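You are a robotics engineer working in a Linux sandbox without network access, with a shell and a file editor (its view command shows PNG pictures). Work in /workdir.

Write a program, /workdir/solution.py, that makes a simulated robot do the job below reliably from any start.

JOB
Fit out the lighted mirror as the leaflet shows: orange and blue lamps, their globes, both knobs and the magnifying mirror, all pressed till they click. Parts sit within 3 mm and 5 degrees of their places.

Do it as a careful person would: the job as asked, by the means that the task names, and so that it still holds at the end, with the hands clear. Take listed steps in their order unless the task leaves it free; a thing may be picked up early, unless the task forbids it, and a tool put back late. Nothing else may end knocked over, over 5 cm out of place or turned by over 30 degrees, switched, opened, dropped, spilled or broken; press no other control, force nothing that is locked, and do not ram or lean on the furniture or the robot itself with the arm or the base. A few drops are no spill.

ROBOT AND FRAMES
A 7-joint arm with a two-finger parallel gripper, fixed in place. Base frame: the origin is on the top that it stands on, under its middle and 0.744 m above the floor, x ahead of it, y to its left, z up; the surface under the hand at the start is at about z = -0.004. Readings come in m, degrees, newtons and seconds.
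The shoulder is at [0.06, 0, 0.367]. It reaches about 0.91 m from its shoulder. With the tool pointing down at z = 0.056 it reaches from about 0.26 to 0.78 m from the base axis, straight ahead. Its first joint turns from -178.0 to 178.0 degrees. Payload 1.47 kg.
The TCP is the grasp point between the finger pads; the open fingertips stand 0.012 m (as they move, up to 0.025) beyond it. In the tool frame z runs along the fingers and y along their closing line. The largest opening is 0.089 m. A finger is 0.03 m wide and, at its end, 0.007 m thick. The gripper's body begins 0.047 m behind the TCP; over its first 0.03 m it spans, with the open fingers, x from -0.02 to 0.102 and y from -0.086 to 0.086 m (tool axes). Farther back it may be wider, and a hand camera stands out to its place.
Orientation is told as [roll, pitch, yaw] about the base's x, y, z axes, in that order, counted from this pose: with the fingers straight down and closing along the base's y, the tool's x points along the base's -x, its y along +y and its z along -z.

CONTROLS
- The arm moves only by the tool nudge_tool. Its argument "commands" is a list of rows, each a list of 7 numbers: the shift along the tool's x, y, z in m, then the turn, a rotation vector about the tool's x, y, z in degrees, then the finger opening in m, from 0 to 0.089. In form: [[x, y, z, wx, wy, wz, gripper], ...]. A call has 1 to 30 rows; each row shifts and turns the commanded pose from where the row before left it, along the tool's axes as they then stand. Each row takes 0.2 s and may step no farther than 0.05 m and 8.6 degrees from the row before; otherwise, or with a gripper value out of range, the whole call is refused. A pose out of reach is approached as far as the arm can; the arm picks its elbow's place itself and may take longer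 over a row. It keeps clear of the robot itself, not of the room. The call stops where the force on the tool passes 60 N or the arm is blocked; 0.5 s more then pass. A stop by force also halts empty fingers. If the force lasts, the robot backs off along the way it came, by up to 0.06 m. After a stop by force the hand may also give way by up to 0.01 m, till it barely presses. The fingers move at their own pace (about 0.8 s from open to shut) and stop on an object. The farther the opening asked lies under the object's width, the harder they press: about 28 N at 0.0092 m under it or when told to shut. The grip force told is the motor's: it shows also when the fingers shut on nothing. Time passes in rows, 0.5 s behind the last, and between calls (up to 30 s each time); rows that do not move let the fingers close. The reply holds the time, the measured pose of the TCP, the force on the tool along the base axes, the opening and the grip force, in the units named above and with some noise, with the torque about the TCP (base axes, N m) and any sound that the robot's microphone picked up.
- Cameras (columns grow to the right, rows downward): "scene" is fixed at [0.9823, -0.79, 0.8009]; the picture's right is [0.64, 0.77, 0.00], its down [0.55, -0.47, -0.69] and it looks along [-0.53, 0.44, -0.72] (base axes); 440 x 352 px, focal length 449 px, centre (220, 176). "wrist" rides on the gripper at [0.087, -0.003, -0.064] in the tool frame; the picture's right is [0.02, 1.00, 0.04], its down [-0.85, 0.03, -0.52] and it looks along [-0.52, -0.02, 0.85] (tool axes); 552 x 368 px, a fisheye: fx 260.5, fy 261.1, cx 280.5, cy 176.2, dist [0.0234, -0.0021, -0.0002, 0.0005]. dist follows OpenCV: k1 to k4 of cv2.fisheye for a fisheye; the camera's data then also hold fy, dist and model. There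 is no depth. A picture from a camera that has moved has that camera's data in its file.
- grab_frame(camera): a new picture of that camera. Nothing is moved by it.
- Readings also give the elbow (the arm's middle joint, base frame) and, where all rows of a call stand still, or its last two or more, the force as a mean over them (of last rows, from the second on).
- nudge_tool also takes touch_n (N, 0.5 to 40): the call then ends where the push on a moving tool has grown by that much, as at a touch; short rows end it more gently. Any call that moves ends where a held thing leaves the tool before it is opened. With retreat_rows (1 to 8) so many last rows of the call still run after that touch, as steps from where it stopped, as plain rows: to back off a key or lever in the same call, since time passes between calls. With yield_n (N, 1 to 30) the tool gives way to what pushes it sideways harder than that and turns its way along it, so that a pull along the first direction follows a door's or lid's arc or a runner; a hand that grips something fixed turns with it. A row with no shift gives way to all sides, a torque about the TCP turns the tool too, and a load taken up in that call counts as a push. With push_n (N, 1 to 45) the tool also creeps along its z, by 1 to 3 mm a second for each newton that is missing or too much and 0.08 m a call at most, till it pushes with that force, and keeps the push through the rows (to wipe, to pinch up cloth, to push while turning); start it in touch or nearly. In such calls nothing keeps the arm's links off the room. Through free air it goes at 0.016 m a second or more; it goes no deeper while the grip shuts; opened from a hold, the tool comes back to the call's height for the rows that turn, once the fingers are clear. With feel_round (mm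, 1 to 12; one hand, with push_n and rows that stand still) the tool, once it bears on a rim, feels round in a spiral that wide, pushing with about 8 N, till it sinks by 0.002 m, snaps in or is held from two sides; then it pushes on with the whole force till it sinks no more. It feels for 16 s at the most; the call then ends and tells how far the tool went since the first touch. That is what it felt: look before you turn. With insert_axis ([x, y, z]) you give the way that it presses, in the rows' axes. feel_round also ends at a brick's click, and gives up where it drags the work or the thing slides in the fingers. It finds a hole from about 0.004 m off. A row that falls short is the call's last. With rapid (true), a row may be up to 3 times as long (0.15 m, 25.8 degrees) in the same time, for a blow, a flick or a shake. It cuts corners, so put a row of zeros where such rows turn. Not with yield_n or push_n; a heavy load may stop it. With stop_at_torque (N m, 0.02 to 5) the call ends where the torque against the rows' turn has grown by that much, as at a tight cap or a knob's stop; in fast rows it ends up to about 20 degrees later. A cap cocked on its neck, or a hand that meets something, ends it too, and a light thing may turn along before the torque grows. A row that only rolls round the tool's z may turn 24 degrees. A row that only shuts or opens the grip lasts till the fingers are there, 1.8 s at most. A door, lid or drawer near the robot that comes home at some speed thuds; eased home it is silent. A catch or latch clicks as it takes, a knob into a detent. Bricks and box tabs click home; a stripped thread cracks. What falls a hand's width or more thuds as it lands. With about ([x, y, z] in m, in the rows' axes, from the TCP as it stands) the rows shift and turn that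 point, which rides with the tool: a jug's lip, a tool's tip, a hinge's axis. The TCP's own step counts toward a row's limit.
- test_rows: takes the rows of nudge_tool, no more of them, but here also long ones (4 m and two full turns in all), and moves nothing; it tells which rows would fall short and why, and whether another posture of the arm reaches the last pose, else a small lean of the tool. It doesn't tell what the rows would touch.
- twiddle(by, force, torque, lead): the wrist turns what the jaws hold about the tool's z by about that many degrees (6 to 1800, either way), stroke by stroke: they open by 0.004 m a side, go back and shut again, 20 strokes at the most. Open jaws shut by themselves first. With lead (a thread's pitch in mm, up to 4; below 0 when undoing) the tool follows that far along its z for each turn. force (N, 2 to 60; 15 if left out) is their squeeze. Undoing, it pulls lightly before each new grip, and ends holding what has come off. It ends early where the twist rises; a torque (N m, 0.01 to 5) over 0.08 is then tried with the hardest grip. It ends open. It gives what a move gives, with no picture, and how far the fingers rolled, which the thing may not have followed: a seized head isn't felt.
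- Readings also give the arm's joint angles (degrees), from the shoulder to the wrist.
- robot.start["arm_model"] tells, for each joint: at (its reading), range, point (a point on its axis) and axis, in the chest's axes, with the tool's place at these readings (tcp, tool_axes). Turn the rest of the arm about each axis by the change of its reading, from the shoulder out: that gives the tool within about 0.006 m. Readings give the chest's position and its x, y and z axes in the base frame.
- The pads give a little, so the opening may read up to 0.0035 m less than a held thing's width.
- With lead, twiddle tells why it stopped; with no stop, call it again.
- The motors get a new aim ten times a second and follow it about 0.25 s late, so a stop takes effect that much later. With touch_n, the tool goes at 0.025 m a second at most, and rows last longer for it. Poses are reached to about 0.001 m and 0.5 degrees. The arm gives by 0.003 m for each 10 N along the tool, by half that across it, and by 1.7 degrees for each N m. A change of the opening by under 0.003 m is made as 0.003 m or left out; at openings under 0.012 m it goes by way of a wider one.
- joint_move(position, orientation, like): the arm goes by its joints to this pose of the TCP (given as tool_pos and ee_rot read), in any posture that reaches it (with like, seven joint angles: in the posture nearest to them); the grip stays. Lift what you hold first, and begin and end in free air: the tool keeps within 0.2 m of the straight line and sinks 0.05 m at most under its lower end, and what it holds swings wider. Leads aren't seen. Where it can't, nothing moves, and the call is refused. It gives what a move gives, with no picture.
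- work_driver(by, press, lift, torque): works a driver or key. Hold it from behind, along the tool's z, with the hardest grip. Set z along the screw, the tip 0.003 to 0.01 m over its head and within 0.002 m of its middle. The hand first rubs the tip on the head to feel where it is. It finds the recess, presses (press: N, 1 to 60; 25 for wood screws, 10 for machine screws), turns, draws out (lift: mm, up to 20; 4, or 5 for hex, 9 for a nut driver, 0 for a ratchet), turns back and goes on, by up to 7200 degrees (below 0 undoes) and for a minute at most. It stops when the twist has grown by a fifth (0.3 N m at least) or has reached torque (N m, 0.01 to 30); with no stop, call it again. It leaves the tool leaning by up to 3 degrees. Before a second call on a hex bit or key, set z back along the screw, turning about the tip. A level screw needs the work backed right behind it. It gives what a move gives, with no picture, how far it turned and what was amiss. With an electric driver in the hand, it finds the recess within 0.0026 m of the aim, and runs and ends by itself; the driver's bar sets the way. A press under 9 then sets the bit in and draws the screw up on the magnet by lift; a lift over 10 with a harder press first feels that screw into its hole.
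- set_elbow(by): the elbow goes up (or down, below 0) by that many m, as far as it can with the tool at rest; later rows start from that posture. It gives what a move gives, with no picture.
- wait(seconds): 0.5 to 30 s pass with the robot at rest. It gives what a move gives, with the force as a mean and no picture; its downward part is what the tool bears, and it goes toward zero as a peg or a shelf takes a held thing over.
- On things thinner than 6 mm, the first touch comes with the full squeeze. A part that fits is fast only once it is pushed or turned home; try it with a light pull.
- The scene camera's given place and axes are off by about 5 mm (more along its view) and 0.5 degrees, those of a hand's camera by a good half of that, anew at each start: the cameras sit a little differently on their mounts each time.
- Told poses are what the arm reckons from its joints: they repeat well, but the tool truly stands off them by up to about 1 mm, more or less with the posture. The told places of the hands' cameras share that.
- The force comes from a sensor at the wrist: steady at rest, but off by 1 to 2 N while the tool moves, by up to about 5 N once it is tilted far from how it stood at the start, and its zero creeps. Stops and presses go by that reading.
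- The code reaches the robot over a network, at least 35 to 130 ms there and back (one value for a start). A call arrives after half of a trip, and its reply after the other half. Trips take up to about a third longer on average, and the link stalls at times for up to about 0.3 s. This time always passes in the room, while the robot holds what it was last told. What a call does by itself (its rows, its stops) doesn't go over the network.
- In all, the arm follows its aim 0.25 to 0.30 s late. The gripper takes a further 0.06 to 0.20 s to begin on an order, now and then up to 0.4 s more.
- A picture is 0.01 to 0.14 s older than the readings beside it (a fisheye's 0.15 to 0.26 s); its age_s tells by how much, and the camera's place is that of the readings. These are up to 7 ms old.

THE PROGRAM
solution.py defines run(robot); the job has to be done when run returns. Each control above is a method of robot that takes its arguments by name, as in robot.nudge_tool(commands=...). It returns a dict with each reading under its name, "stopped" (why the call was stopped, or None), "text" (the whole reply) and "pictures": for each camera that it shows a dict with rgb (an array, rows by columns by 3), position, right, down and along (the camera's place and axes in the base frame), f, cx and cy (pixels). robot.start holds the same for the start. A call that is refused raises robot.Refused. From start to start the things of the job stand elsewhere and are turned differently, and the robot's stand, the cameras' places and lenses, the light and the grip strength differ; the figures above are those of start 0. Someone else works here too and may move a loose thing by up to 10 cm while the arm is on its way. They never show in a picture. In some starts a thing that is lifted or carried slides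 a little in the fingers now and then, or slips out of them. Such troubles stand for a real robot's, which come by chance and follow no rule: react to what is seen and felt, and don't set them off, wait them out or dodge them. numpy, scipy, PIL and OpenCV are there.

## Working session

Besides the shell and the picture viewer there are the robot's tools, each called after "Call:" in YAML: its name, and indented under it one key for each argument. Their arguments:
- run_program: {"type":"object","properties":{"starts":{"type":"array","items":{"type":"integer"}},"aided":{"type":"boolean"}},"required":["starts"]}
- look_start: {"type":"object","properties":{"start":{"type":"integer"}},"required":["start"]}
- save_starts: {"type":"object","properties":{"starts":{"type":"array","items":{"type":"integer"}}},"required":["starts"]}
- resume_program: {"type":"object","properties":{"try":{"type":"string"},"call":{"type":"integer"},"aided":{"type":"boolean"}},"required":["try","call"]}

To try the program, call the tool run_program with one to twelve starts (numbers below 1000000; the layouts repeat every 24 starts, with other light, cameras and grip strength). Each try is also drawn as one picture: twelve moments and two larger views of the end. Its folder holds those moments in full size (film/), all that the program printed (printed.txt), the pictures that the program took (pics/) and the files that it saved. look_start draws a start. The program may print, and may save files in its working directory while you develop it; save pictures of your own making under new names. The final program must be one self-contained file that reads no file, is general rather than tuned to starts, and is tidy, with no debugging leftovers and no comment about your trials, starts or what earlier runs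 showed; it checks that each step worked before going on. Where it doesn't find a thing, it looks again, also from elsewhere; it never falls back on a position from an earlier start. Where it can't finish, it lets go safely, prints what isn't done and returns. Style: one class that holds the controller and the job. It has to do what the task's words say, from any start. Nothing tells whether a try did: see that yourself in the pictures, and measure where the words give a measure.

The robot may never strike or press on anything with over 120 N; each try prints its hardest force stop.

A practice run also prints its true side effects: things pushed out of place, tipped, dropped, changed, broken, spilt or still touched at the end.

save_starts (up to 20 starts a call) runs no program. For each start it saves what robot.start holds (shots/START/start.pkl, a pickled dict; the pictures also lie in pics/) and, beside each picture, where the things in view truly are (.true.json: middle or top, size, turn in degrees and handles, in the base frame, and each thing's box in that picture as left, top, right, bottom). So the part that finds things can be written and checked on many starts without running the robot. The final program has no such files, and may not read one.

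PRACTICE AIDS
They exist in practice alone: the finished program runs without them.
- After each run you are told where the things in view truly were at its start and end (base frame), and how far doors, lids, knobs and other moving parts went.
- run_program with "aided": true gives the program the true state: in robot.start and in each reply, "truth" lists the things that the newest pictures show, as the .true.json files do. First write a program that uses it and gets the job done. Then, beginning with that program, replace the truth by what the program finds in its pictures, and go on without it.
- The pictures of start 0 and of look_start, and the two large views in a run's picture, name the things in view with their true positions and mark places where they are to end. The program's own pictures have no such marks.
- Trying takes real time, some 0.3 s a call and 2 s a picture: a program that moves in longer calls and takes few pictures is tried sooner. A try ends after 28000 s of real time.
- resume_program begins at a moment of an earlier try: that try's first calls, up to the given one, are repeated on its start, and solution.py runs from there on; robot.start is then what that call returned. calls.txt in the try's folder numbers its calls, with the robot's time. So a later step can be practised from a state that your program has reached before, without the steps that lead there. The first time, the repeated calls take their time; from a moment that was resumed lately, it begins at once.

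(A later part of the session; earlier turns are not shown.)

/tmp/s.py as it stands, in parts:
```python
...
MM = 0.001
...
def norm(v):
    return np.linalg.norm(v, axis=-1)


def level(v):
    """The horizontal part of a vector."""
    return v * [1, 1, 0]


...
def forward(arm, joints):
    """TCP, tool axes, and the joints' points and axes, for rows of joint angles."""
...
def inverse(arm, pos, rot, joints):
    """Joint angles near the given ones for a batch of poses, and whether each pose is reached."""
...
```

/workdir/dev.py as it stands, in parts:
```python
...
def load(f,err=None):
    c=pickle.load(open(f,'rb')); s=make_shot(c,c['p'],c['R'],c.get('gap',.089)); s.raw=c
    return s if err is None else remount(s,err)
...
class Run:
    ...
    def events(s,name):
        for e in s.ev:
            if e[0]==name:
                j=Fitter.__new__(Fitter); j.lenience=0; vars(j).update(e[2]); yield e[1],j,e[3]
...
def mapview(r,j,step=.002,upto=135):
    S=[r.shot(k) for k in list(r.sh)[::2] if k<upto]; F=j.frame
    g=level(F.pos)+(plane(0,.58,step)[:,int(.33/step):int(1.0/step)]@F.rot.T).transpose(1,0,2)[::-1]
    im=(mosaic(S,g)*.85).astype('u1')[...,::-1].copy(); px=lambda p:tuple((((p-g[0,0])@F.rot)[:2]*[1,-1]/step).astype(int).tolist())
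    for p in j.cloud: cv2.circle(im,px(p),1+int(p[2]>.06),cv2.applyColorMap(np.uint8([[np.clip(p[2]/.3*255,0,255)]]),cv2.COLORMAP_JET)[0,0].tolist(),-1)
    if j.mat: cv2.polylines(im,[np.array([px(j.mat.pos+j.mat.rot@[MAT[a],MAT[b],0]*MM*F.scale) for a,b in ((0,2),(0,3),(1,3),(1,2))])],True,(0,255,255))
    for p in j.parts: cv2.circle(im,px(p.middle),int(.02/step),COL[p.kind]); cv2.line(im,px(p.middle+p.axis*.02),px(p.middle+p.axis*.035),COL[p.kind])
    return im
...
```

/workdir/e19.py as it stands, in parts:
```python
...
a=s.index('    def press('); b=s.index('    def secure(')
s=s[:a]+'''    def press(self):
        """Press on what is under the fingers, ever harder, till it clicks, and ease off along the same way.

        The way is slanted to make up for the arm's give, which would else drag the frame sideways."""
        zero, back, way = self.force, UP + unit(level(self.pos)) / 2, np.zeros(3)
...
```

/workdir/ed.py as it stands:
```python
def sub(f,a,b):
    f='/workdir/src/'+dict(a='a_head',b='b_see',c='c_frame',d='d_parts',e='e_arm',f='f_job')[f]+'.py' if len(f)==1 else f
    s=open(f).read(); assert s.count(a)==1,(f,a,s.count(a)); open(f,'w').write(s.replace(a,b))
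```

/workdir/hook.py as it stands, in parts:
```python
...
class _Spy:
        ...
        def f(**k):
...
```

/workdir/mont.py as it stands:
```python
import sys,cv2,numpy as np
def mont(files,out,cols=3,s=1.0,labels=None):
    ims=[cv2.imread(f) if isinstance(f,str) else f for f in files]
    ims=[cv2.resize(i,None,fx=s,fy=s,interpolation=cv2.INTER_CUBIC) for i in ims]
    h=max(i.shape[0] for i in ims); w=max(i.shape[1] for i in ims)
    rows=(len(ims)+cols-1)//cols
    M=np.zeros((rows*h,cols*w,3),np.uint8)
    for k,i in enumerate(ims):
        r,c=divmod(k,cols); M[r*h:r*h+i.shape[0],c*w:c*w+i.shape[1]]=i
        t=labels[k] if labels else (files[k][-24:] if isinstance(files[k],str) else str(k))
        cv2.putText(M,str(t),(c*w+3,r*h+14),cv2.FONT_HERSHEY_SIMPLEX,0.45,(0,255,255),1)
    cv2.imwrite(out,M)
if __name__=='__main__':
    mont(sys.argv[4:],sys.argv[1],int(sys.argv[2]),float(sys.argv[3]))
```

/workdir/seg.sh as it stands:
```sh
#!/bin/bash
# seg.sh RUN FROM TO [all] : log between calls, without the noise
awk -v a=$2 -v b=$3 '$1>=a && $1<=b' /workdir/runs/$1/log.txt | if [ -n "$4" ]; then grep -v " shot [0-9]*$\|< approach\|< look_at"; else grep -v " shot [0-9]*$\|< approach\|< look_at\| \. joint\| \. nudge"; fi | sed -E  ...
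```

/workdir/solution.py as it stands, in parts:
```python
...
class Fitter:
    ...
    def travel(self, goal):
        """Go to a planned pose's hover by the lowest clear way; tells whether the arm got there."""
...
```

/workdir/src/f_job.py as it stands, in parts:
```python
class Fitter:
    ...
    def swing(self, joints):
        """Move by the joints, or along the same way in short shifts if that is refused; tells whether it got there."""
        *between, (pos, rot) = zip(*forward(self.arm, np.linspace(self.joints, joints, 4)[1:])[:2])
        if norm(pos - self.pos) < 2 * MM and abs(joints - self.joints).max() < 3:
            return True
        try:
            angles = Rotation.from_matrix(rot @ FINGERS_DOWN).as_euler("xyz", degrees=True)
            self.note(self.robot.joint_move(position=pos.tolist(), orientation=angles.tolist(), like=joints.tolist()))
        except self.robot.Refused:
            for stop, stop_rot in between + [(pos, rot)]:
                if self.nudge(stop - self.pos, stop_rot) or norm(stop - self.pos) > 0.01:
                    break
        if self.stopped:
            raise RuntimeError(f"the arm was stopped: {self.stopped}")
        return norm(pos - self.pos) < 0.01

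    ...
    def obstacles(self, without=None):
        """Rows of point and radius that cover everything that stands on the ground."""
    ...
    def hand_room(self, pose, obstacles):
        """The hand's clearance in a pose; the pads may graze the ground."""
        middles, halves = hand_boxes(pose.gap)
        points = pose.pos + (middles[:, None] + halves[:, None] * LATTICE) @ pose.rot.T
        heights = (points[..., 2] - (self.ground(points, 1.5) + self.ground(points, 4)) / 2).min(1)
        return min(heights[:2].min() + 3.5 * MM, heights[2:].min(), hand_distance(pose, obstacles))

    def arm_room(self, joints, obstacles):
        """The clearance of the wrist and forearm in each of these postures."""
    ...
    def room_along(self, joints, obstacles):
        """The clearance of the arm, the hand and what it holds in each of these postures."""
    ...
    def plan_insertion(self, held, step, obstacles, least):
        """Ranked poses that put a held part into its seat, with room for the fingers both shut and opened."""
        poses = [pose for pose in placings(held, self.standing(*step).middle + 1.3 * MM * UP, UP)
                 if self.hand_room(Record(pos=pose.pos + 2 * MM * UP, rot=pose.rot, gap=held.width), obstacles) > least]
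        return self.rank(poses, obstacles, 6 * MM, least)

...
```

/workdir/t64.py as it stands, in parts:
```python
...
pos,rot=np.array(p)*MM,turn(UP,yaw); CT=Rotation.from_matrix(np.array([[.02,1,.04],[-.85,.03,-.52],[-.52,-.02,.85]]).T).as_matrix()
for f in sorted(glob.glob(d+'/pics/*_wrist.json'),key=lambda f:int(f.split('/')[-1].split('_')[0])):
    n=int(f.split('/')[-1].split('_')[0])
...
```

Call:
run_program:
  starts: [32,34,35,31]
  aided: true

```text
start 32: the program ran to its end; ended at 1982 s after 1319 calls; force stops 1, the hardest at 60 N; side effects: none; picture: runs/039_start32/film.png
truly, at the start (base frame, m): mirror frame middle [0.406, -0.394, 0.025], turned 90.0 degrees; warm lamp middle [0.311, -0.082, 0.013], turned 30.0 degrees; lamp globe middle [0.338, -0.726, 0.028], turned 45.0 degrees; cool lamp middle [0.33, -0.216, 0.013], turned 111.0 degrees; lamp globe middle [0.509, -0.615, 0.028], turned 14.0 degrees; warm lamp middle [0.572, -0.142, 0.013], turned 106.0 degrees; lamp globe middle [0.487, -0.684, 0.028], turned 162.0 degrees; cool lamp middle [0.526, 0.009, 0.005], turned 151.0 degrees; lamp globe middle [0.392, -0.604, 0.028], turned -51.0 degrees; cool lamp middle [0.375, -0.012, 0.005], turned 106.0 degrees; lamp globe middle [0.104, -0.632, 0.02], turned -78.0 degrees; warm lamp middle [0.401, -0.172, 0.013], turned 16.0 degrees; lamp globe middle [0.326, -0.65, 0.028], turned -21.0 degrees; cool lamp middle [0.498, -0.037, 0.005], turned 79.0 degrees; lamp globe middle [0.255, -0.729, 0.028], turned -156.0 degrees; warm lamp middle [0.276, -0.211, 0.013], turned 131.0 degrees
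truly, at the end (base frame, m): mirror frame middle [0.404, -0.394, 0.025], turned 90.0 degrees; warm lamp middle [0.449, -0.285, 0.05], turned -108.0 degrees; lamp globe middle [0.448, -0.504, 0.056], turned 50.0 degrees; cool lamp middle [0.309, -0.43, 0.05], turned -11.0 degrees; lamp globe middle [0.378, -0.503, 0.056], turned -20.0 degrees; warm lamp middle [0.448, -0.504, 0.05], turned 26.0 degrees; lamp globe middle [0.308, -0.503, 0.056], turned 60.0 degrees; lamp globe middle [0.309, -0.43, 0.056], turned -75.0 degrees; cool lamp middle [0.378, -0.503, 0.05], turned 134.0 degrees; lamp globe middle [0.31, -0.356, 0.056], turned -43.0 degrees; cool lamp middle [0.31, -0.356, 0.05], turned -10.0 degrees; lamp globe middle [0.38, -0.284, 0.056], turned 141.0 degrees; warm lamp middle [0.308, -0.503, 0.05], turned 32.0 degrees; lamp globe middle [0.449, -0.285, 0.056], turned -66.0 degrees; dimmer knob middle [0.497, -0.479, 0.041], turned 125.0 degrees; tone knob middle [0.497, -0.414, 0.041], turned 145.0 degrees
Trouble with the orange lamp: the part isn't where it was.
All parts are fitted.
calls 1318 secs 2764

start 34: the program ran to its end; ended at 1777 s after 1186 calls; force stops 0; side effects: none; picture: runs/039_start34/film.png
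truly, at the start (base frame, m): mirror frame middle [0.46, -0.312, 0.025], turned 95.0 degrees; warm lamp middle [0.519, -0.055, 0.014], turned -25.0 degrees; lamp globe middle [0.573, -0.605, 0.027], turned 161.0 degrees; cool lamp middle [0.522, -0.084, 0.014], turned 115.0 degrees; lamp globe middle [0.574, -0.556, 0.027], turned 142.0 degrees; warm lamp middle [0.489, 0.07, 0.006], turned 47.0 degrees; lamp globe middle [0.494, -0.578, 0.027], turned -122.0 degrees; cool lamp middle [0.331, 0.064, 0.006], turned -162.0 degrees; lamp globe middle [0.489, -0.509, 0.027], turned -94.0 degrees; cool lamp middle [0.425, 0.058, 0.006], turned 119.0 degrees; lamp globe middle [0.301, -0.494, 0.027], turned -47.0 degrees; warm lamp middle [0.542, 0.091, 0.006], turned 120.0 degrees; lamp globe middle [0.303, -0.354, 0.027], turned -150.0 degrees; cool lamp middle [0.329, -0.08, 0.014], turned -68.0 degrees; lamp globe middle [0.277, -0.598, 0.02], turned 24.0 degrees; warm lamp middle [0.378, 0.038, 0.006], turned 103.0 degrees
truly, at the end (base frame, m): mirror frame middle [0.46, -0.312, 0.025], turned 95.0 degrees; warm lamp middle [0.379, -0.422, 0.048], turned -108.0 degrees; lamp globe middle [0.51, -0.412, 0.054], turned 156.0 degrees; cool lamp middle [0.374, -0.354, 0.048], turned -85.0 degrees; lamp globe middle [0.445, -0.417, 0.054], turned 160.0 degrees; warm lamp middle [0.51, -0.412, 0.048], turned 35.0 degrees; lamp globe middle [0.379, -0.422, 0.054], turned -113.0 degrees; cool lamp middle [0.428, -0.211, 0.048], turned 64.0 degrees; lamp globe middle [0.374, -0.354, 0.054], turned -93.0 degrees; cool lamp middle [0.445, -0.417, 0.048], turned 71.0 degrees; lamp globe middle [0.368, -0.285, 0.054], turned -32.0 degrees; warm lamp middle [0.493,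 -0.206, 0.048], turned -131.0 degrees; lamp globe middle [0.362, -0.217, 0.054], turned -136.0 degrees; cool lamp middle [0.368, -0.285, 0.048], turned -12.0 degrees; lamp globe middle [0.428, -0.211, 0.054], turned 58.0 degrees; warm lamp middle [0.362, -0.217, 0.048], turned -12.0 degrees
All parts are fitted.
calls 1186 secs 2408

start 35: the program ran to its end; ended at 2089 s after 1400 calls; force stops 0; side effects: none; picture: runs/039_start35/film.png
truly, at the start (base frame, m): mirror frame middle [0.431, -0.359, 0.02], turned 96.0 degrees; warm lamp middle [0.531, -0.011, 0.001], turned 139.0 degrees; lamp globe middle [0.565, -0.665, 0.022], turned -163.0 degrees; cool lamp middle [0.534, -0.121, 0.009], turned -36.0 degrees; lamp globe middle [0.563, -0.526, 0.022], turned -142.0 degrees; warm lamp middle [0.574, -0.176, 0.001], turned -32.0 degrees; lamp globe middle [0.234, -0.693, 0.015], turned 22.0 degrees; cool lamp middle [0.34, -0.184, 0.009], turned 92.0 degrees; lamp globe middle [0.471, -0.558, 0.022], turned 143.0 degrees; cool lamp middle [0.36, 0.052, 0.001], turned 83.0 degrees; lamp globe middle [0.28, -0.486, 0.022], turned -103.0 degrees; warm lamp middle [0.5, -0.175, 0.009], turned 30.0 degrees; lamp globe middle [0.266, -0.378, 0.022], turned 161.0 degrees; cool lamp middle [0.474, -0.014, 0.001], turned 20.0 degrees; lamp globe middle [0.373, -0.637, 0.022], turned -116.0 degrees; warm lamp middle [0.517, 0.022, 0.001], turned 120.0 degrees
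truly, at the end (base frame, m): mirror frame middle [0.432, -0.359, 0.02], turned 96.0 degrees; warm lamp middle [0.486, -0.458, 0.044], turned 94.0 degrees; lamp globe middle [0.486, -0.458, 0.049], turned -153.0 degrees; cool lamp middle [0.338, -0.334, 0.044], turned 34.0 degrees; lamp globe middle [0.419, -0.466, 0.049], turned -173.0 degrees; warm lamp middle [0.331, -0.265, 0.044], turned 145.0 degrees; lamp globe middle [0.353, -0.473, 0.049], turned 49.0 degrees; cool lamp middle [0.346, -0.404, 0.044], turned -9.0 degrees; lamp globe middle [0.346, -0.404, 0.049], turned 118.0 degrees; cool lamp middle [0.397, -0.257, 0.044], turned 119.0 degrees; lamp globe middle [0.338, -0.334, 0.049], turned -91.0 degrees; warm lamp middle [0.353, -0.473, 0.044], turned 56.0 degrees; lamp globe middle [0.331, -0.265, 0.049], turned 172.0 degrees; cool lamp middle [0.419, -0.466, 0.044], turned 157.0 degrees; lamp globe middle [0.397, -0.257, 0.049], turned -84.0 degrees; warm lamp middle [0.463, -0.25, 0.044], turned -132.0 degrees
Trouble with the blue lamp: the part doesn't go into its seat.
Trouble with the blue lamp: the part isn't in its seat.
Trouble with the magnifier: no clear pose is in reach.
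All parts are fitted.
calls 1398 secs 2812

start 31: the program ran to its end; ended at 1588 s after 1091 calls; force stops 0; side effects: none; picture: runs/039_start31/film.png
truly, at the start (base frame, m): mirror frame middle [0.457, -0.356, 0.017], turned 91.0 degrees; warm lamp middle [0.425, -0.008, -0.001], turned -37.0 degrees; lamp globe middle [0.266, -0.597, 0.012], turned -120.0 degrees; cool lamp middle [0.47, -0.059, 0.006], turned 53.0 degrees; lamp globe middle [0.191, -0.666, 0.012], turned -155.0 degrees; warm lamp middle [0.504, -0.163, 0.006], turned 101.0 degrees; lamp globe middle [0.375, -0.659, 0.02], turned -161.0 degrees; cool lamp middle [0.554, -0.185, 0.006], turned -113.0 degrees; lamp globe middle [0.478, -0.572, 0.02], turned 21.0 degrees; cool lamp middle [0.629, 0.01, -0.001], turned -37.0 degrees; lamp globe middle [0.544, -0.549, 0.02], turned -95.0 degrees; warm lamp middle [0.477, 0.066, -0.001], turned 141.0 degrees; lamp globe middle [0.375, -0.535, 0.02], turned 45.0 degrees; cool lamp middle [0.397, -0.048, 0.006], turned 76.0 degrees; lamp globe middle [0.3, -0.44, 0.02], turned 179.0 degrees; warm lamp middle [0.56, 0.017, -0.001], turned -73.0 degrees
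truly, at the end (base frame, m): mirror frame middle [0.456, -0.356, 0.017], turned 91.0 degrees; warm lamp middle [0.366, -0.255, 0.041], turned -131.0 degrees; lamp globe middle [0.5, -0.458, 0.046], turned -116.0 degrees; cool lamp middle [0.367, -0.323, 0.041], turned -33.0 degrees; lamp globe middle [0.435, -0.459, 0.046], turned -131.0 degrees; warm lamp middle [0.37, -0.46, 0.041], turned 94.0 degrees; lamp globe middle [0.37, -0.46, 0.046], turned 149.0 degrees; cool lamp middle [0.368, -0.392, 0.041], turned 99.0 degrees; lamp globe middle [0.368, -0.392, 0.046], turned 7.0 degrees; cool lamp middle [0.431, -0.254, 0.041], turned -63.0 degrees; lamp globe middle [0.367, -0.323, 0.046], turned -110.0 degrees; warm lamp middle [0.496, -0.252, 0.041], turned -108.0 degrees; lamp globe middle [0.366, -0.255, 0.046], turned 60.0 degrees; cool lamp middle [0.435, -0.459, 0.041], turned 108.0 degrees; lamp globe middle [0.431, -0.254, 0.046], turned -166.0 degrees; warm lamp middle [0.5, -0.458, 0.041], turned 48.0 degrees
All parts are fitted.
calls 1091 secs 2135
```

```bash
cd /workdir; n=$(grep -m1 "stops so far" runs/039_start32/log.txt | awk '{print $1}'); ./seg.sh 039_start32 $((n-12)) $((n+3)) all | grep -v "> approach\|> look_at\|joint" | cut -c1-125; echo; n=$(grep -m1 "no clear pose" runs/039_start35/log.txt | awk '{print $1}'); grep "no clear pose" runs/039_start35/log.txt | tail -5; n=$(grep "no clear pose" runs/039_start35/log.txt | tail -1| awk '{print $1}'); ./seg.sh 039_start35 $((n-14)) $((n+40)) | grep -v "look_at\|fit " | cut -c1-135 | head -40
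```

```text
1303 . nudge [ 504.5 -335.9 65.8] F [-0.3 0.6 -0.5] g56.8 
1304 . nudge [ 504.9 -335.4 115.8] F [-0.6 0.6 -1.1] g56.8 
1304 > secure
1304 > feel_top [ 504.7 -335.5 53.7] 0.005
1305 . nudge [ 505.1 -335.8 115.9] F [-0.3 0.8 -0.6] g0.0 
1307 . nudge [ 504.6 -335.7 83.2] F [-0.2 0.6 -0.2] g0.0 
1308 . nudge [ 505.1 -335.5 79.8] F [-0.4 0.6 0.1] g0.0 STOP
1308 < feel_top 0.00184
1308 > press
1309 . nudge [ 505. -335.3 79.8] F [-0.2 0.4 5.3] g0.0 
1310 . nudge [ 504.9 -335.5 79.7] F [-0.9 1.7 11.8] g0.0 
1311 . nudge [ 504.9 -335.4 79.6] F [-1.3 1. 15.9] g0.0 
1312 . nudge [ 504.7 -335.3 79.5] F [-1.1 1. 21.3] g0.0 
1313 . nudge [ 504.6 -335.4 79.4] F [-1.3 1.1 27.1] g0.0 
1314 . nudge [ 504.3 -335.2 79.1] F [-1.6 1.6 32.6] g0.0 
1315 . nudge [ 503.1 -334.9 79. ] F [-2.3 1.5 3.4] g0.0 STOP heard: snap stops so far: 1, the hardest at 60 N stopped in row 
1316 . nudge [ 516.3 -343.3 106.1] F [-0.1 0.6 -0.6] g0.0 stops so far: 1, the hardest at 60 N
1317 . nudge [ 516.3 -343.7 135.9] F [-0.3 0.9 -0.4] g0.0 stops so far: 1, the hardest at 60 N
1317 < secure True
1317 < fit_next [magnifier, [58.4, -94.8], 0]
1318 . nudge [ 516.2 -344. 185.2] F [-0.4 0.9 -0.5] g0.0 stops so far: 1, the hardest at 60 N

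1350 2716       ! approach no clear pose is in reach
1350 2716      ! hover_over no clear pose is in reach
1350 2716     ! set_in no clear pose is in reach
1350 2716    ! find_catch no clear pose is in reach
1350 2716   ! fasten no clear pose is in reach
1340 > scan [shot1334, shot1337, shot1340] [ 258.8 -176.7 13. ] 0.11
1340 magnifier@[ 258.3 -177.1 13. ] ax[ 0 0 100] s0.86 l0.00
1340 < locate [magnifier@[ 258.3 -177.1 13. ] ax[ 0 0 100] s0.86 l0.00, [shot1334, shot1337, shot1340]]
1341 > approach [pose[ 258.3 -177.1 33.5] yaw64 pitch0 roll0 gap57 cost0.2 room12.0]
1345 > take [ 258.4 -177. 33.5] arr magnifier@[ 0. 0. 20.4] ax[ 0 0 -100] s0.00 l0.00
1350 < take True
1350 < pick True
1350 > fasten [[magnifier, [58.4, -94.8], 0]]
1350 > find_catch [[magnifier, [58.4, -94.8], 0]]
1350 > set_in [magnifier, [58.4, -94.8], 0]
1350 > hover_over [magnifier, [58.4, -94.8], 0]
1350 > approach [pose[ 519.3 -290. 59.7] yaw75 pitch0 roll0 gap53 cost0.3 room8.6..24]
1350 ! approach no clear pose is in reach
1350 ! hover_over no clear pose is in reach
1350 ! set_in no clear pose is in reach
1350 ! find_catch no clear pose is in reach
1350 ! fasten no clear pose is in reach
1350 > recover [magnifier, [58.4, -94.8], 0]
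1351 > lay_down [magnifier, [58.4, -94.8], 0]
1351 > approach [pose[ 339.2 -167.4 33.9] yaw75 pitch0 roll0 gap53 cost0.2 room12.7, pose[ 339.2 -167.4 33.9] yaw75 pitch0 roll0 gap53 
1356 > check_frame
1357 > approach [pose[ 429.8 -358.4 223.5] yaw90 pitch5 roll0 gap89 cost5.2 room20.0..180]
1360 > pick [magnifier, [58.4, -94.8], 0]
1360 > locate magnifier
1360 > approach [pose[ 390.8 -165.8 112.1] yaw90 pitch-2 roll0 gap89 cost5.2 room20.0..150]
1369 > scan [shot1363, shot1366, shot1369] [ 338.8 -167.1 13.1] 0.11
1369 magnifier@[ 339.1 -166.7 13. ] ax[ 0 0 100] s0.88 l0.00
1369 < locate [magnifier@[ 339.1 -166.7 13. ] ax[ 0 0 100] s0.88 l0.00, [shot1363, shot1366, shot1369]]
1370 > approach [pose[ 339.1 -166.7 33.5] yaw90 pitch0 roll0 gap57 cost0.1 room13.0]
1373 > take [ 339.1 -166.6 33.5] arr magnifier@[ 0. 0. 20.4] ax[ 0 0 -100] s0.00 l0.00
1378 < take True
1378 < pick True
1378 > fasten [[magnifier, [58.4, -94.8], 0]]
1378 > find_catch [[magnifier, [58.4, -94.8], 0]]
1378 > set_in [magnifier, [58.4, -94.8], 0]
1378 > hover_over [magnifier, [58.4, -94.8], 0]
1378 > approach [pose[ 519.4 -289.8 59.8] yaw-225 pitch0 roll0 gap53 cost0.3 room10.6..24]
1383 < hover_over pose[ 519.4 -289.8 59.8] yaw-225 pitch0 roll0 gap53 cost0.3 room10.6
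1386 < set_in 0.001845
1388 > secure
```

```bash
cd /workdir && cat > t66.py <<'EOF'
from dev import *
r=Run('039_start35'); n,j,a=next(e for e in r.events('set_in') if e[0]==1350)
ob=j.obstacles(); P=j.plan_insertion(j.held,a[0],ob,-MM); print(j.joints,j.pos)
for goal in P[:2]:
    print('goal',goal.joints)
    seeds = np.linspace(j.joints, goal.joints, int(abs(goal.joints - j.joints).max() / 50) + 2)
    arc, rots = forward(j.arm, seeds)[:2]
    for lift in (0,.02,.04,.07,.12,.2,.3):
        raised = np.maximum(arc, [-9, -9, min(arc[0, 2], arc[-1, 2]) + lift])
        stops = inverse(j.arm, raised, rots, seeds)[0].clip(seeds - 50, seeds + 50)
        route = np.vstack([j.joints, stops, goal.joints]); path = np.concatenate(np.linspace(route[:-1], route[1:], 16, axis=1))
        room=j.room_along(path,ob); i=room.argmin(); p,R=[x[0] for x in forward(j.arm,path[i:i+1])[:2]]
        print(lift,len(seeds),'start %.1f end %.1f min %.1f at %d'%(room[0]/MM,room[-1]/MM,room[i]/MM,i),p*1e3,'arm %.1f hand %.1f'%(j.arm_room(path[i:i+1],ob)[0]/MM,j.hand_room(Record(pos=p,rot=R,gap=.045),ob)/MM))
c=j.cloud[norm(level(j.cloud-j.pos))<.13]; print(len(c)); print((c[np.argsort(-c[:,0])][:8]*1e3).round())
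cv2.imwrite('v/a.png',mapview(r,j,upto=230))
EOF
python3 t66.py
```

```text
[-27.5   2.1 -13.6 169.5   2.3   8.7  72.1] [ 0.26 -0.18  0.08]
goal [-32.23  32.44   0.   111.18  -0.    36.39  72.76]
0 3 start 15.2 end 17.0 min 0.7 at 38 [ 442.58 -272.28  102.87] arm 110.2 hand 8.1
0.02 3 start 15.2 end 17.0 min 1.9 at 31 [ 388.99 -253.76  103.59] arm 99.1 hand 8.9
0.04 3 start 15.2 end 17.0 min 2.8 at 15 [ 257.07 -177.49  123.59] arm 2.8 hand 20.0
0.07 3 start 15.2 end 17.0 min -1.0 at 15 [ 257.07 -177.49  153.59] arm -1.0 hand 20.0
0.12 3 start 15.2 end 17.0 min 3.1 at 15 [ 257.07 -177.49  203.59] arm 3.1 hand 20.0
0.2 3 start 15.2 end 17.0 min -2.3 at 15 [ 272.08 -186.91  289.68] arm -2.3 hand 20.0
0.3 3 start 15.2 end 17.0 min -6.2 at 15 [ 331.66 -222.53  429.71] arm -6.2 hand 20.0
goal [-32.23  32.44   0.   111.18  -0.    36.39  57.76]
0 3 start 15.2 end 15.5 min 0.3 at 29 [ 371.01 -246.17   96.46] arm 92.2 hand 1.7
0.02 3 start 15.2 end 15.5 min 1.3 at 31 [ 389.   -253.77  103.59] arm 99.1 hand 8.9
0.04 3 start 15.2 end 15.5 min 2.8 at 15 [ 257.07 -177.49  123.59] arm 2.8 hand 20.0
0.07 3 start 15.2 end 15.5 min -1.0 at 15 [ 257.07 -177.49  153.59] arm -1.0 hand 20.0
0.12 3 start 15.2 end 15.5 min 3.1 at 15 [ 257.07 -177.49  203.59] arm 3.1 hand 20.0
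0.2 3 start 15.2 end 15.5 min -2.3 at 15 [ 272.08 -186.91  289.68] arm -2.3 hand 20.0
0.3 3 start 15.2 end 15.5 min -6.2 at 15 [ 331.66 -222.53  429.71] arm -6.2 hand 20.0
30
[[ 209. -211.   22.]
 [ 206. -294.   22.]
 [ 206. -258.   22.]
 [ 206. -266.   22.]
 [ 205. -284.   21.]
 [ 205. -238.   24.]
 [ 204. -241.   22.]
 [ 204. -224.   22.]]
```

View /workdir/v/a.png

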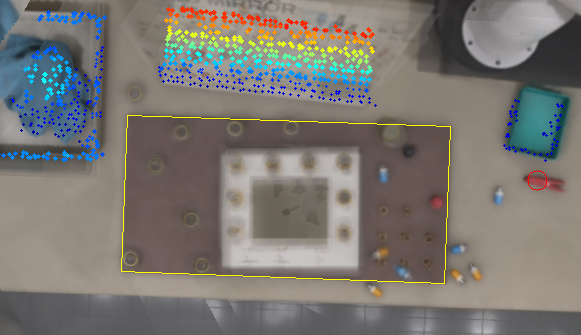

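```bash
cd /workdir && cat > e20.py <<'EOF'
from ed import sub
sub('f','''        """Go to a planned pose's hover by the lowest clear way; tells whether the arm got there."""
''','''        """Go to a planned pose's hover by the lowest clear way; tells whether the arm got there.

        The hand rises and sinks straight, or else at a slant where there is no room for that."""
''')
sub('f','''        for lift, way in product((0, 0.02, 0.04, 0.07, 0.12, 0.2, 0.3), (np.linspace(arc[0], arc[-1], len(arc)), arc)):
''','''        for kept, lift, way in product((slice(None), slice(1, None), slice(-1)), (0, 0.02, 0.04, 0.07, 0.12, 0.2, 0.3),
                                       (np.linspace(arc[0], arc[-1], len(arc)), arc)):
''')
sub('f','route = np.vstack([self.joints, stops, goal.joints])','route = np.vstack([self.joints, stops[kept], goal.joints])')
EOF
python3 e20.py && cat > t67.py <<'EOF'
from dev import *
r=Run('039_start35'); n,j,a=next(e for e in r.events('set_in') if e[0]==1350)
P=j.plan_insertion(j.held,a[0],j.obstacles(),-MM); j.swing=lambda q:print(forward(j.arm,q[None])[0]*1e3) or True
t=time.time(); print(j.travel(P[0]),time.time()-t)
EOF
python3 t67.py; cat src/*.py > solution.py && python3 -m py_compile solution.py && awk 'length>120' solution.py | wc -l && cp solution.py clean_v2.py
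```

```text
[[ 388.19 -233.76  153.59]]
[[ 519.32 -290.04  153.59]]
[[ 519.32 -290.04  109.65]]
True 1.2334067821502686
0
```

Call:
run_program:
  starts: [43,44,45,48,49,50,51,52]

```text
start 43: the program ran to its end; ended at 2201 s after 1471 calls; force stops 0; side effects: none; picture: runs/040_start43/film.png
truly, at the start (base frame, m): mirror frame middle [0.501, -0.312, 0.025], turned 96.0 degrees; warm lamp middle [0.499, 0.003, 0.014], turned -172.0 degrees; lamp globe middle [0.486, -0.546, 0.028], turned -117.0 degrees; cool lamp middle [0.562, 0.061, 0.007], turned 77.0 degrees; lamp globe middle [0.636, -0.521, 0.028], turned 38.0 degrees; warm lamp middle [0.458, 0.029, 0.007], turned -14.0 degrees; lamp globe middle [0.554, -0.626, 0.028], turned 69.0 degrees; cool lamp middle [0.589, -0.012, 0.014], turned -3.0 degrees; lamp globe middle [0.243, -0.622, 0.02], turned -135.0 degrees; cool lamp middle [0.525, 0.129, 0.007], turned 110.0 degrees; lamp globe middle [0.348, -0.298, 0.028], turned 103.0 degrees; warm lamp middle [0.601, 0.094, 0.007], turned 1.0 degrees; lamp globe middle [0.415, -0.634, 0.028], turned -53.0 degrees; cool lamp middle [0.515, 0.033, 0.007], turned 46.0 degrees; lamp globe middle [0.343, -0.392, 0.028], turned -2.0 degrees; warm lamp middle [0.452, -0.086, 0.014], turned -17.0 degrees
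truly, at the end (base frame, m): mirror frame middle [0.501, -0.312, 0.025], turned 96.0 degrees; warm lamp middle [0.4, -0.216, 0.05], turned -113.0 degrees; lamp globe middle [0.554, -0.412, 0.055], turned -113.0 degrees; cool lamp middle [0.487, -0.419, 0.05], turned 63.0 degrees; lamp globe middle [0.487, -0.419, 0.055], turned 22.0 degrees; warm lamp middle [0.554, -0.412, 0.05], turned -148.0 degrees; lamp globe middle [0.421, -0.425, 0.055], turned 22.0 degrees; cool lamp middle [0.467, -0.209, 0.05], turned 71.0 degrees; lamp globe middle [0.407, -0.285, 0.055], turned 97.0 degrees; warm lamp middle [0.533, -0.203, 0.05], turned -111.0 degrees; lamp globe middle [0.4, -0.216, 0.055], turned -34.0 degrees; cool lamp middle [0.407, -0.285, 0.05], turned 74.0 degrees; lamp globe middle [0.467, -0.209, 0.055], turned 13.0 degrees; lamp globe middle [0.533, -0.203, 0.055], turned -38.0 degrees; dimmer knob middle [0.598, -0.384, 0.04], turned -174.0 degrees; tone knob middle [0.592, -0.322, 0.04], turned 112.0 degrees
Trouble with the globe: there is no room for the fingers.
All parts are fitted.

start 44: the program ran to its end; ended at 2018 s after 1344 calls; force stops 0; side effects: none; picture: runs/040_start44/film.png
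truly, at the start (base frame, m): mirror frame middle [0.468, -0.289, 0.018], turned 92.0 degrees; warm lamp middle [0.518, 0.056, -0.001], turned 33.0 degrees; lamp globe middle [0.603, -0.636, 0.013], turned -166.0 degrees; cool lamp middle [0.449, 0.054, -0.001], turned -67.0 degrees; lamp globe middle [0.589, -0.54, 0.021], turned -21.0 degrees; warm lamp middle [0.586, 0.077, -0.001], turned 105.0 degrees; lamp globe middle [0.397, -0.521, 0.021], turned -76.0 degrees; cool lamp middle [0.445, 0.017, 0.007], turned 82.0 degrees; lamp globe middle [0.543, -0.482, 0.021], turned -137.0 degrees; cool lamp middle [0.448, 0.134, -0.001], turned -2.0 degrees; lamp globe middle [0.495, -0.599, 0.021], turned 132.0 degrees; warm lamp middle [0.563, -0.015, 0.007], turned -117.0 degrees; lamp globe middle [0.302, -0.626, 0.013], turned 5.0 degrees; cool lamp middle [0.507, -0.049, 0.007], turned -13.0 degrees; lamp globe middle [0.384, -0.596, 0.021], turned 44.0 degrees; warm lamp middle [0.564, 0.014, 0.007], turned 179.0 degrees
truly, at the end (base frame, m): mirror frame middle [0.467, -0.289, 0.018], turned 93.0 degrees; warm lamp middle [0.372, -0.19, 0.042], turned 26.0 degrees; lamp globe middle [0.515, -0.391, 0.047], turned -99.0 degrees; cool lamp middle [0.448, -0.395, 0.042], turned 169.0 degrees; lamp globe middle [0.448, -0.395, 0.047], turned -22.0 degrees; warm lamp middle [0.515, -0.391, 0.042], turned 36.0 degrees; lamp globe middle [0.382, -0.398, 0.047], turned -53.0 degrees; cool lamp middle [0.375, -0.259, 0.042], turned -11.0 degrees; lamp globe middle [0.379, -0.329, 0.047], turned -97.0 degrees; lamp globe middle [0.375, -0.259, 0.047], turned 148.0 degrees; warm lamp middle [0.504, -0.183, 0.042], turned -10.0 degrees; lamp globe middle [0.372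, -0.19, 0.047], turned 27.0 degrees; cool lamp middle [0.379, -0.329, 0.042], turned -108.0 degrees; lamp globe middle [0.438, -0.186, 0.047], turned 98.0 degrees; warm lamp middle [0.382, -0.398, 0.042], turned 57.0 degrees; lamp globe middle [0.504, -0.183, 0.047], turned -50.0 degrees
Trouble with the orange lamp: there is no room for the fingers.
All parts are fitted.

start 45: the program ran to its end; ended at 2551 s after 1636 calls; force stops 0; side effects: none; picture: runs/040_start45/film.png
truly, at the start (base frame, m): mirror frame middle [0.46, -0.356, 0.019], turned 90.0 degrees; warm lamp middle [0.487, -0.11, 0.008], turned -42.0 degrees; lamp globe middle [0.306, -0.429, 0.022], turned -164.0 degrees; cool lamp middle [0.507, -0.05, 0.008], turned 120.0 degrees; lamp globe middle [0.562, -0.66, 0.022], turned 116.0 degrees; warm lamp middle [0.334, -0.182, 0.008], turned 142.0 degrees; lamp globe middle [0.437, -0.646, 0.022], turned 11.0 degrees; cool lamp middle [0.456, -0.057, 0.008], turned -130.0 degrees; lamp globe middle [0.271, -0.52, 0.022], turned 78.0 degrees; cool lamp middle [0.58, -0.017, 0.0], turned -46.0 degrees; lamp globe middle [0.581, -0.576, 0.022], turned -42.0 degrees; warm lamp middle [0.487, 0.021, 0.0], turned 69.0 degrees; lamp globe middle [0.301, -0.63, 0.022], turned 80.0 degrees; cool lamp middle [0.556, -0.052, 0.008], turned -140.0 degrees; lamp globe middle [0.169, -0.621, 0.014], turned 59.0 degrees; warm lamp middle [0.601, 0.012, 0.0], turned -58.0 degrees
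truly, at the end (base frame, m): mirror frame middle [0.459, -0.357, 0.019], turned 90.0 degrees; warm lamp middle [0.368, -0.252, 0.044], turned -33.0 degrees; lamp globe middle [0.503, -0.463, 0.049], turned -158.0 degrees; lamp globe middle [0.436, -0.463, 0.049], turned -174.0 degrees; warm lamp middle [0.368, -0.463, 0.044], turned 34.0 degrees; lamp globe middle [0.368, -0.463, 0.049], turned 9.0 degrees; cool lamp middle [0.368, -0.393, 0.044], turned 59.0 degrees; lamp globe middle [0.368, -0.393, 0.049], turned 78.0 degrees; cool lamp middle [0.435, -0.252, 0.044], turned -26.0 degrees; warm lamp middle [0.503, -0.463, 0.044], turned 57.0 degrees; lamp globe middle [0.368, -0.252, 0.049], turned 111.0 degrees; cool lamp middle [0.436, -0.463, 0.044], turned -109.0 degrees; lamp globe middle [0.435, -0.252, 0.049], turned 68.0 degrees; warm lamp middle [0.502, -0.251, 0.044], turned 65.0 degrees; lamp globe middle [0.502, -0.251, 0.049], turned 37.0 degrees; dimmer knob middle [0.55, -0.439, 0.034], turned 131.0 degrees
All parts are fitted.

start 48: the program ran to its end; ended at 2181 s after 1450 calls; force stops 0; side effects: none; picture: runs/040_start48/film.png
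truly, at the start (base frame, m): mirror frame middle [0.489, -0.278, 0.022], turned 97.0 degrees; warm lamp middle [0.388, 0.084, 0.003], turned 167.0 degrees; lamp globe middle [0.64, -0.569, 0.025], turned -23.0 degrees; cool lamp middle [0.349, 0.073, 0.003], turned 11.0 degrees; lamp globe middle [0.642, -0.51, 0.025], turned -94.0 degrees; warm lamp middle [0.469, -0.111, 0.011], turned 85.0 degrees; lamp globe middle [0.347, -0.653, 0.014], turned -180.0 degrees; cool lamp middle [0.388, 0.056, 0.003], turned 106.0 degrees; lamp globe middle [0.398, -0.478, 0.025], turned 18.0 degrees; cool lamp middle [0.516, -0.095, 0.011], turned 179.0 degrees; lamp globe middle [0.228, -0.569, 0.017], turned 171.0 degrees; warm lamp middle [0.584, 0.034, 0.011], turned 84.0 degrees; lamp globe middle [0.483, -0.486, 0.025], turned -150.0 degrees; cool lamp middle [0.449, 0.088, 0.003], turned 141.0 degrees; lamp globe middle [0.327, -0.226, 0.025], turned 118.0 degrees; warm lamp middle [0.419, 0.012, 0.011], turned 148.0 degrees
truly, at the end (base frame, m): mirror frame middle [0.489, -0.278, 0.022], turned 97.0 degrees; warm lamp middle [0.519, -0.167, 0.047], turned 139.0 degrees; lamp globe middle [0.545, -0.379, 0.052], turned -26.0 degrees; cool lamp middle [0.478, -0.388, 0.047], turned -91.0 degrees; lamp globe middle [0.478, -0.388, 0.052], turned -87.0 degrees; warm lamp middle [0.41, -0.396, 0.047], turned 36.0 degrees; lamp globe middle [0.41, -0.396, 0.052], turned -7.0 degrees; cool lamp middle [0.401, -0.326, 0.047], turned -64.0 degrees; lamp globe middle [0.401, -0.326, 0.052], turned 22.0 degrees; cool lamp middle [0.451, -0.175, 0.047], turned 50.0 degrees; lamp globe middle [0.392, -0.254, 0.052], turned -166.0 degrees; warm lamp middle [0.545, -0.379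, 0.047], turned -117.0 degrees; lamp globe middle [0.384, -0.183, 0.052], turned -146.0 degrees; cool lamp middle [0.392, -0.254, 0.047], turned -12.0 degrees; lamp globe middle [0.451, -0.175, 0.052], turned 131.0 degrees; warm lamp middle [0.384, -0.183, 0.047], turned 13.0 degrees
Trouble with the orange lamp: the part isn't where it was.
All parts are fitted.

start 49: the program ran to its end; ended at 1921 s after 1255 calls; force stops 0; side effects: none; picture: runs/040_start49/film.png
truly, at the start (base frame, m): mirror frame middle [0.509, -0.262, 0.024], turned 92.0 degrees; warm lamp middle [0.456, 0.036, 0.012], turned -125.0 degrees; lamp globe middle [0.645, -0.584, 0.027], turned -131.0 degrees; cool lamp middle [0.496, -0.041, 0.012], turned 95.0 degrees; lamp globe middle [0.638, -0.486, 0.027], turned -45.0 degrees; warm lamp middle [0.456, -0.089, 0.012], turned 173.0 degrees; lamp globe middle [0.373, -0.468, 0.027], turned 61.0 degrees; cool lamp middle [0.514, 0.121, 0.004], turned -3.0 degrees; lamp globe middle [0.42, -0.585, 0.027], turned -129.0 degrees; cool lamp middle [0.631, -0.008, 0.012], turned 128.0 degrees; lamp globe middle [0.351, -0.63, 0.019], turned -140.0 degrees; warm lamp middle [0.345, -0.08, 0.012], turned 83.0 degrees; lamp globe middle [0.352, -0.221, 0.027], turned 117.0 degrees; cool lamp middle [0.559, 0.065, 0.012], turned 36.0 degrees; lamp globe middle [0.35, -0.372, 0.027], turned 3.0 degrees; warm lamp middle [0.563, 0.023, 0.012], turned 42.0 degrees
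truly, at the end (base frame, m): mirror frame middle [0.509, -0.261, 0.024], turned 92.0 degrees; warm lamp middle [0.549, -0.151, 0.049], turned -108.0 degrees; lamp globe middle [0.557, -0.369, 0.055], turned -61.0 degrees; lamp globe middle [0.488, -0.371, 0.055], turned -60.0 degrees; warm lamp middle [0.418, -0.374, 0.049], turned 33.0 degrees; lamp globe middle [0.418, -0.374, 0.055], turned 67.0 degrees; cool lamp middle [0.488, -0.371, 0.049], turned -109.0 degrees; lamp globe middle [0.416, -0.301, 0.055], turned -111.0 degrees; cool lamp middle [0.416, -0.301, 0.049], turned 59.0 degrees; lamp globe middle [0.413, -0.228, 0.055], turned -95.0 degrees; cool lamp middle [0.413, -0.228, 0.049], turned 15.0 degrees; warm lamp middle [0.557, -0.369, 0.049], turned -64.0 degrees; lamp globe middle [0.549, -0.151, 0.055], turned -82.0 degrees; dimmer knob middle [0.605, -0.342, 0.039], turned -152.0 degrees; tone knob middle [0.602, -0.278, 0.039], turned 90.0 degrees; magnifying mirror middle [0.604, -0.199, 0.042], turned 125.0 degrees
Trouble with the orange lamp: the part isn't where it was.
All parts are fitted.

start 50: the program ran to its end; ended at 2123 s after 1392 calls; force stops 0; side effects: none; picture: runs/040_start50/film.png
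truly, at the start (base frame, m): mirror frame middle [0.466, -0.336, 0.019], turned 91.0 degrees; warm lamp middle [0.353, 0.087, -0.001], turned -87.0 degrees; lamp globe middle [0.539, -0.676, 0.021], turned -106.0 degrees; cool lamp middle [0.433, -0.073, 0.007], turned -152.0 degrees; lamp globe middle [0.539, -0.513, 0.021], turned 144.0 degrees; warm lamp middle [0.61, 0.018, -0.001], turned -3.0 degrees; lamp globe middle [0.302, -0.554, 0.021], turned 158.0 degrees; cool lamp middle [0.442, -0.015, 0.007], turned 167.0 degrees; lamp globe middle [0.48, -0.549, 0.021], turned -114.0 degrees; cool lamp middle [0.366, -0.033, 0.007], turned 153.0 degrees; lamp globe middle [0.371, -0.645, 0.021], turned -80.0 degrees; warm lamp middle [0.553, -0.066, 0.007], turned 142.0 degrees; lamp globe middle [0.288, -0.477, 0.021], turned -98.0 degrees; cool lamp middle [0.435, -0.164, 0.007], turned 133.0 degrees; lamp globe middle [0.282, -0.389, 0.021], turned -47.0 degrees; warm lamp middle [0.489, -0.08, 0.007], turned -138.0 degrees
truly, at the end (base frame, m): mirror frame middle [0.466, -0.337, 0.019], turned 91.0 degrees; warm lamp middle [0.509, -0.228, 0.043], turned -41.0 degrees; lamp globe middle [0.512, -0.445, 0.049], turned -98.0 degrees; cool lamp middle [0.372, -0.302, 0.043], turned -10.0 degrees; lamp globe middle [0.443, -0.446, 0.049], turned 138.0 degrees; warm lamp middle [0.512, -0.445, 0.043], turned -121.0 degrees; lamp globe middle [0.374, -0.446, 0.049], turned 169.0 degrees; lamp globe middle [0.373, -0.375, 0.049], turned -113.0 degrees; cool lamp middle [0.443, -0.446, 0.043], turned -109.0 degrees; lamp globe middle [0.372, -0.302, 0.049], turned -62.0 degrees; cool lamp middle [0.373, -0.375, 0.043], turned 12.0 degrees; warm lamp middle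 [0.374, -0.446, 0.043], turned 57.0 degrees; lamp globe middle [0.509, -0.228, 0.049], turned -157.0 degrees; dimmer knob middle [0.56, -0.419, 0.034], turned -118.0 degrees; tone knob middle [0.559, -0.355, 0.034], turned 98.0 degrees; magnifying mirror middle [0.562, -0.276, 0.036], turned -46.0 degrees
Trouble with the orange lamp: the part isn't where it was.
All parts are fitted.

start 51: the program ran to its end; ended at 1862 s after 1267 calls; force stops 0; side effects: none; picture: runs/040_start51/film.png
truly, at the start (base frame, m): mirror frame middle [0.471, -0.354, 0.018], turned 95.0 degrees; warm lamp middle [0.292, -0.152, 0.007], turned -176.0 degrees; lamp globe middle [0.394, -0.658, 0.021], turned 104.0 degrees; cool lamp middle [0.54, 0.096, -0.001], turned -28.0 degrees; lamp globe middle [0.578, -0.657, 0.021], turned 36.0 degrees; warm lamp middle [0.447, -0.174, 0.007], turned 174.0 degrees; lamp globe middle [0.413, -0.598, 0.021], turned 81.0 degrees; cool lamp middle [0.559, 0.002, 0.005], turned 111.0 degrees; lamp globe middle [0.582, -0.523, 0.021], turned 137.0 degrees; cool lamp middle [0.456, 0.04, -0.001], turned 129.0 degrees; lamp globe middle [0.37, -0.565, 0.021], turned -62.0 degrees; warm lamp middle [0.467, -0.053, 0.007], turned 81.0 degrees; lamp globe middle [0.304, -0.381, 0.021], turned 59.0 degrees; cool lamp middle [0.532, -0.123, 0.007], turned 97.0 degrees; lamp globe middle [0.346, -0.641, 0.021], turned -92.0 degrees; warm lamp middle [0.387, 0.023, -0.001], turned 179.0 degrees
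truly, at the end (base frame, m): mirror frame middle [0.472, -0.354, 0.018], turned 95.0 degrees; warm lamp middle [0.369, -0.255, 0.043], turned -11.0 degrees; lamp globe middle [0.525, -0.458, 0.049], turned 125.0 degrees; cool lamp middle [0.438, -0.249, 0.043], turned 87.0 degrees; lamp globe middle [0.457, -0.464, 0.049], turned 90.0 degrees; lamp globe middle [0.388, -0.47, 0.049], turned 77.0 degrees; cool lamp middle [0.376, -0.326, 0.043], turned 11.0 degrees; lamp globe middle [0.382, -0.399, 0.049], turned 131.0 degrees; cool lamp middle [0.457, -0.464, 0.043], turned 124.0 degrees; lamp globe middle [0.376, -0.326, 0.049], turned -50.0 degrees; warm lamp middle [0.525, -0.458, 0.043], turned 48.0 degrees; lamp globe middle [0.369, -0.255, 0.049], turned 96.0 degrees; cool lamp middle [0.382, -0.399, 0.043], turned -113.0 degrees; lamp globe middle [0.438, -0.249, 0.049], turned -56.0 degrees; warm lamp middle [0.506, -0.243, 0.043], turned -66.0 degrees; lamp globe middle [0.506, -0.243, 0.049], turned 149.0 degrees
All parts are fitted.

start 52: the program ran to its end; ended at 1944 s after 1317 calls; force stops 0; side effects: none; picture: runs/040_start52/film.png
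truly, at the start (base frame, m): mirror frame middle [0.481, -0.314, 0.023], turned 85.0 degrees; warm lamp middle [0.387, 0.078, 0.004], turned -37.0 degrees; lamp globe middle [0.572, -0.587, 0.025], turned -64.0 degrees; cool lamp middle [0.34, -0.023, 0.011], turned 58.0 degrees; lamp globe middle [0.547, -0.525, 0.025], turned -67.0 degrees; warm lamp middle [0.424, 0.013, 0.011], turned -144.0 degrees; lamp globe middle [0.307, -0.441, 0.025], turned -40.0 degrees; cool lamp middle [0.469, 0.07, 0.004], turned 36.0 degrees; lamp globe middle [0.51, -0.617, 0.025], turned 74.0 degrees; cool lamp middle [0.505, 0.005, 0.011], turned 163.0 degrees; lamp globe middle [0.396, -0.591, 0.025], turned -5.0 degrees; warm lamp middle [0.417, -0.041, 0.011], turned 155.0 degrees; lamp globe middle [0.422, -0.491, 0.025], turned 56.0 degrees; cool lamp middle [0.568, -0.035, 0.011], turned 80.0 degrees; lamp globe middle [0.241, -0.566, 0.018], turned 86.0 degrees; warm lamp middle [0.385, 0.013, 0.011], turned 62.0 degrees
truly, at the end (base frame, m): mirror frame middle [0.481, -0.315, 0.023], turned 85.0 degrees; warm lamp middle [0.534, -0.212, 0.047], turned -109.0 degrees; lamp globe middle [0.515, -0.425, 0.053], turned -58.0 degrees; cool lamp middle [0.447, -0.419, 0.047], turned 64.0 degrees; lamp globe middle [0.447, -0.419, 0.053], turned -81.0 degrees; lamp globe middle [0.38, -0.413, 0.053], turned -39.0 degrees; cool lamp middle [0.466, -0.206, 0.047], turned 88.0 degrees; lamp globe middle [0.386, -0.343, 0.053], turned 55.0 degrees; cool lamp middle [0.392, -0.271, 0.047], turned 12.0 degrees; lamp globe middle [0.392, -0.271, 0.053], turned 21.0 degrees; warm lamp middle [0.38, -0.413, 0.047], turned -132.0 degrees; cool lamp middle [0.386, -0.343,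 0.047], turned -17.0 degrees; lamp globe middle [0.466, -0.206, 0.053], turned 123.0 degrees; warm lamp middle [0.515, -0.425, 0.047], turned -102.0 degrees; lamp globe middle [0.534, -0.212, 0.053], turned 116.0 degrees; dimmer knob middle [0.565, -0.405, 0.038], turned -103.0 degrees
Trouble with the orange lamp: the part isn't where it was.
All parts are fitted.
```

```bash
cd /workdir; cat > t68.py <<'EOF'
"""t68.py RUN : the last view from above of the frame and the end's wrist view of each try"""
import cv2,glob,sys,json,numpy as np
T=[]
for d in sorted(glob.glob(f'runs/{sys.argv[1]}_*')):
    fs=sorted(glob.glob(d+'/pics/*_wrist.json'),key=lambda f:int(f.split('/')[-1].split('_')[0]))
    hi=[f for f in fs if json.load(open(f))['position'][2]>.275]
    a=cv2.resize(cv2.imread(hi[-1][:-4]+'png')[0:300,116:436],(320,300)); b=cv2.resize(cv2.imread(d+'/film.png')[600:1000,660:1260],(450,300),interpolation=cv2.INTER_AREA)
    cv2.putText(a,d.split('start')[1],(4,20),0,.7,(0,255,0),2); T.append(np.hstack([a,b]))
T+=[0*T[0]]*(len(T)%2)
cv2.imwrite('v/a.png',np.vstack([np.hstack(T[i:i+2]) for i in range(0,len(T),2)]))
EOF
python3 t68.py 040
```

```text
(no output)
```

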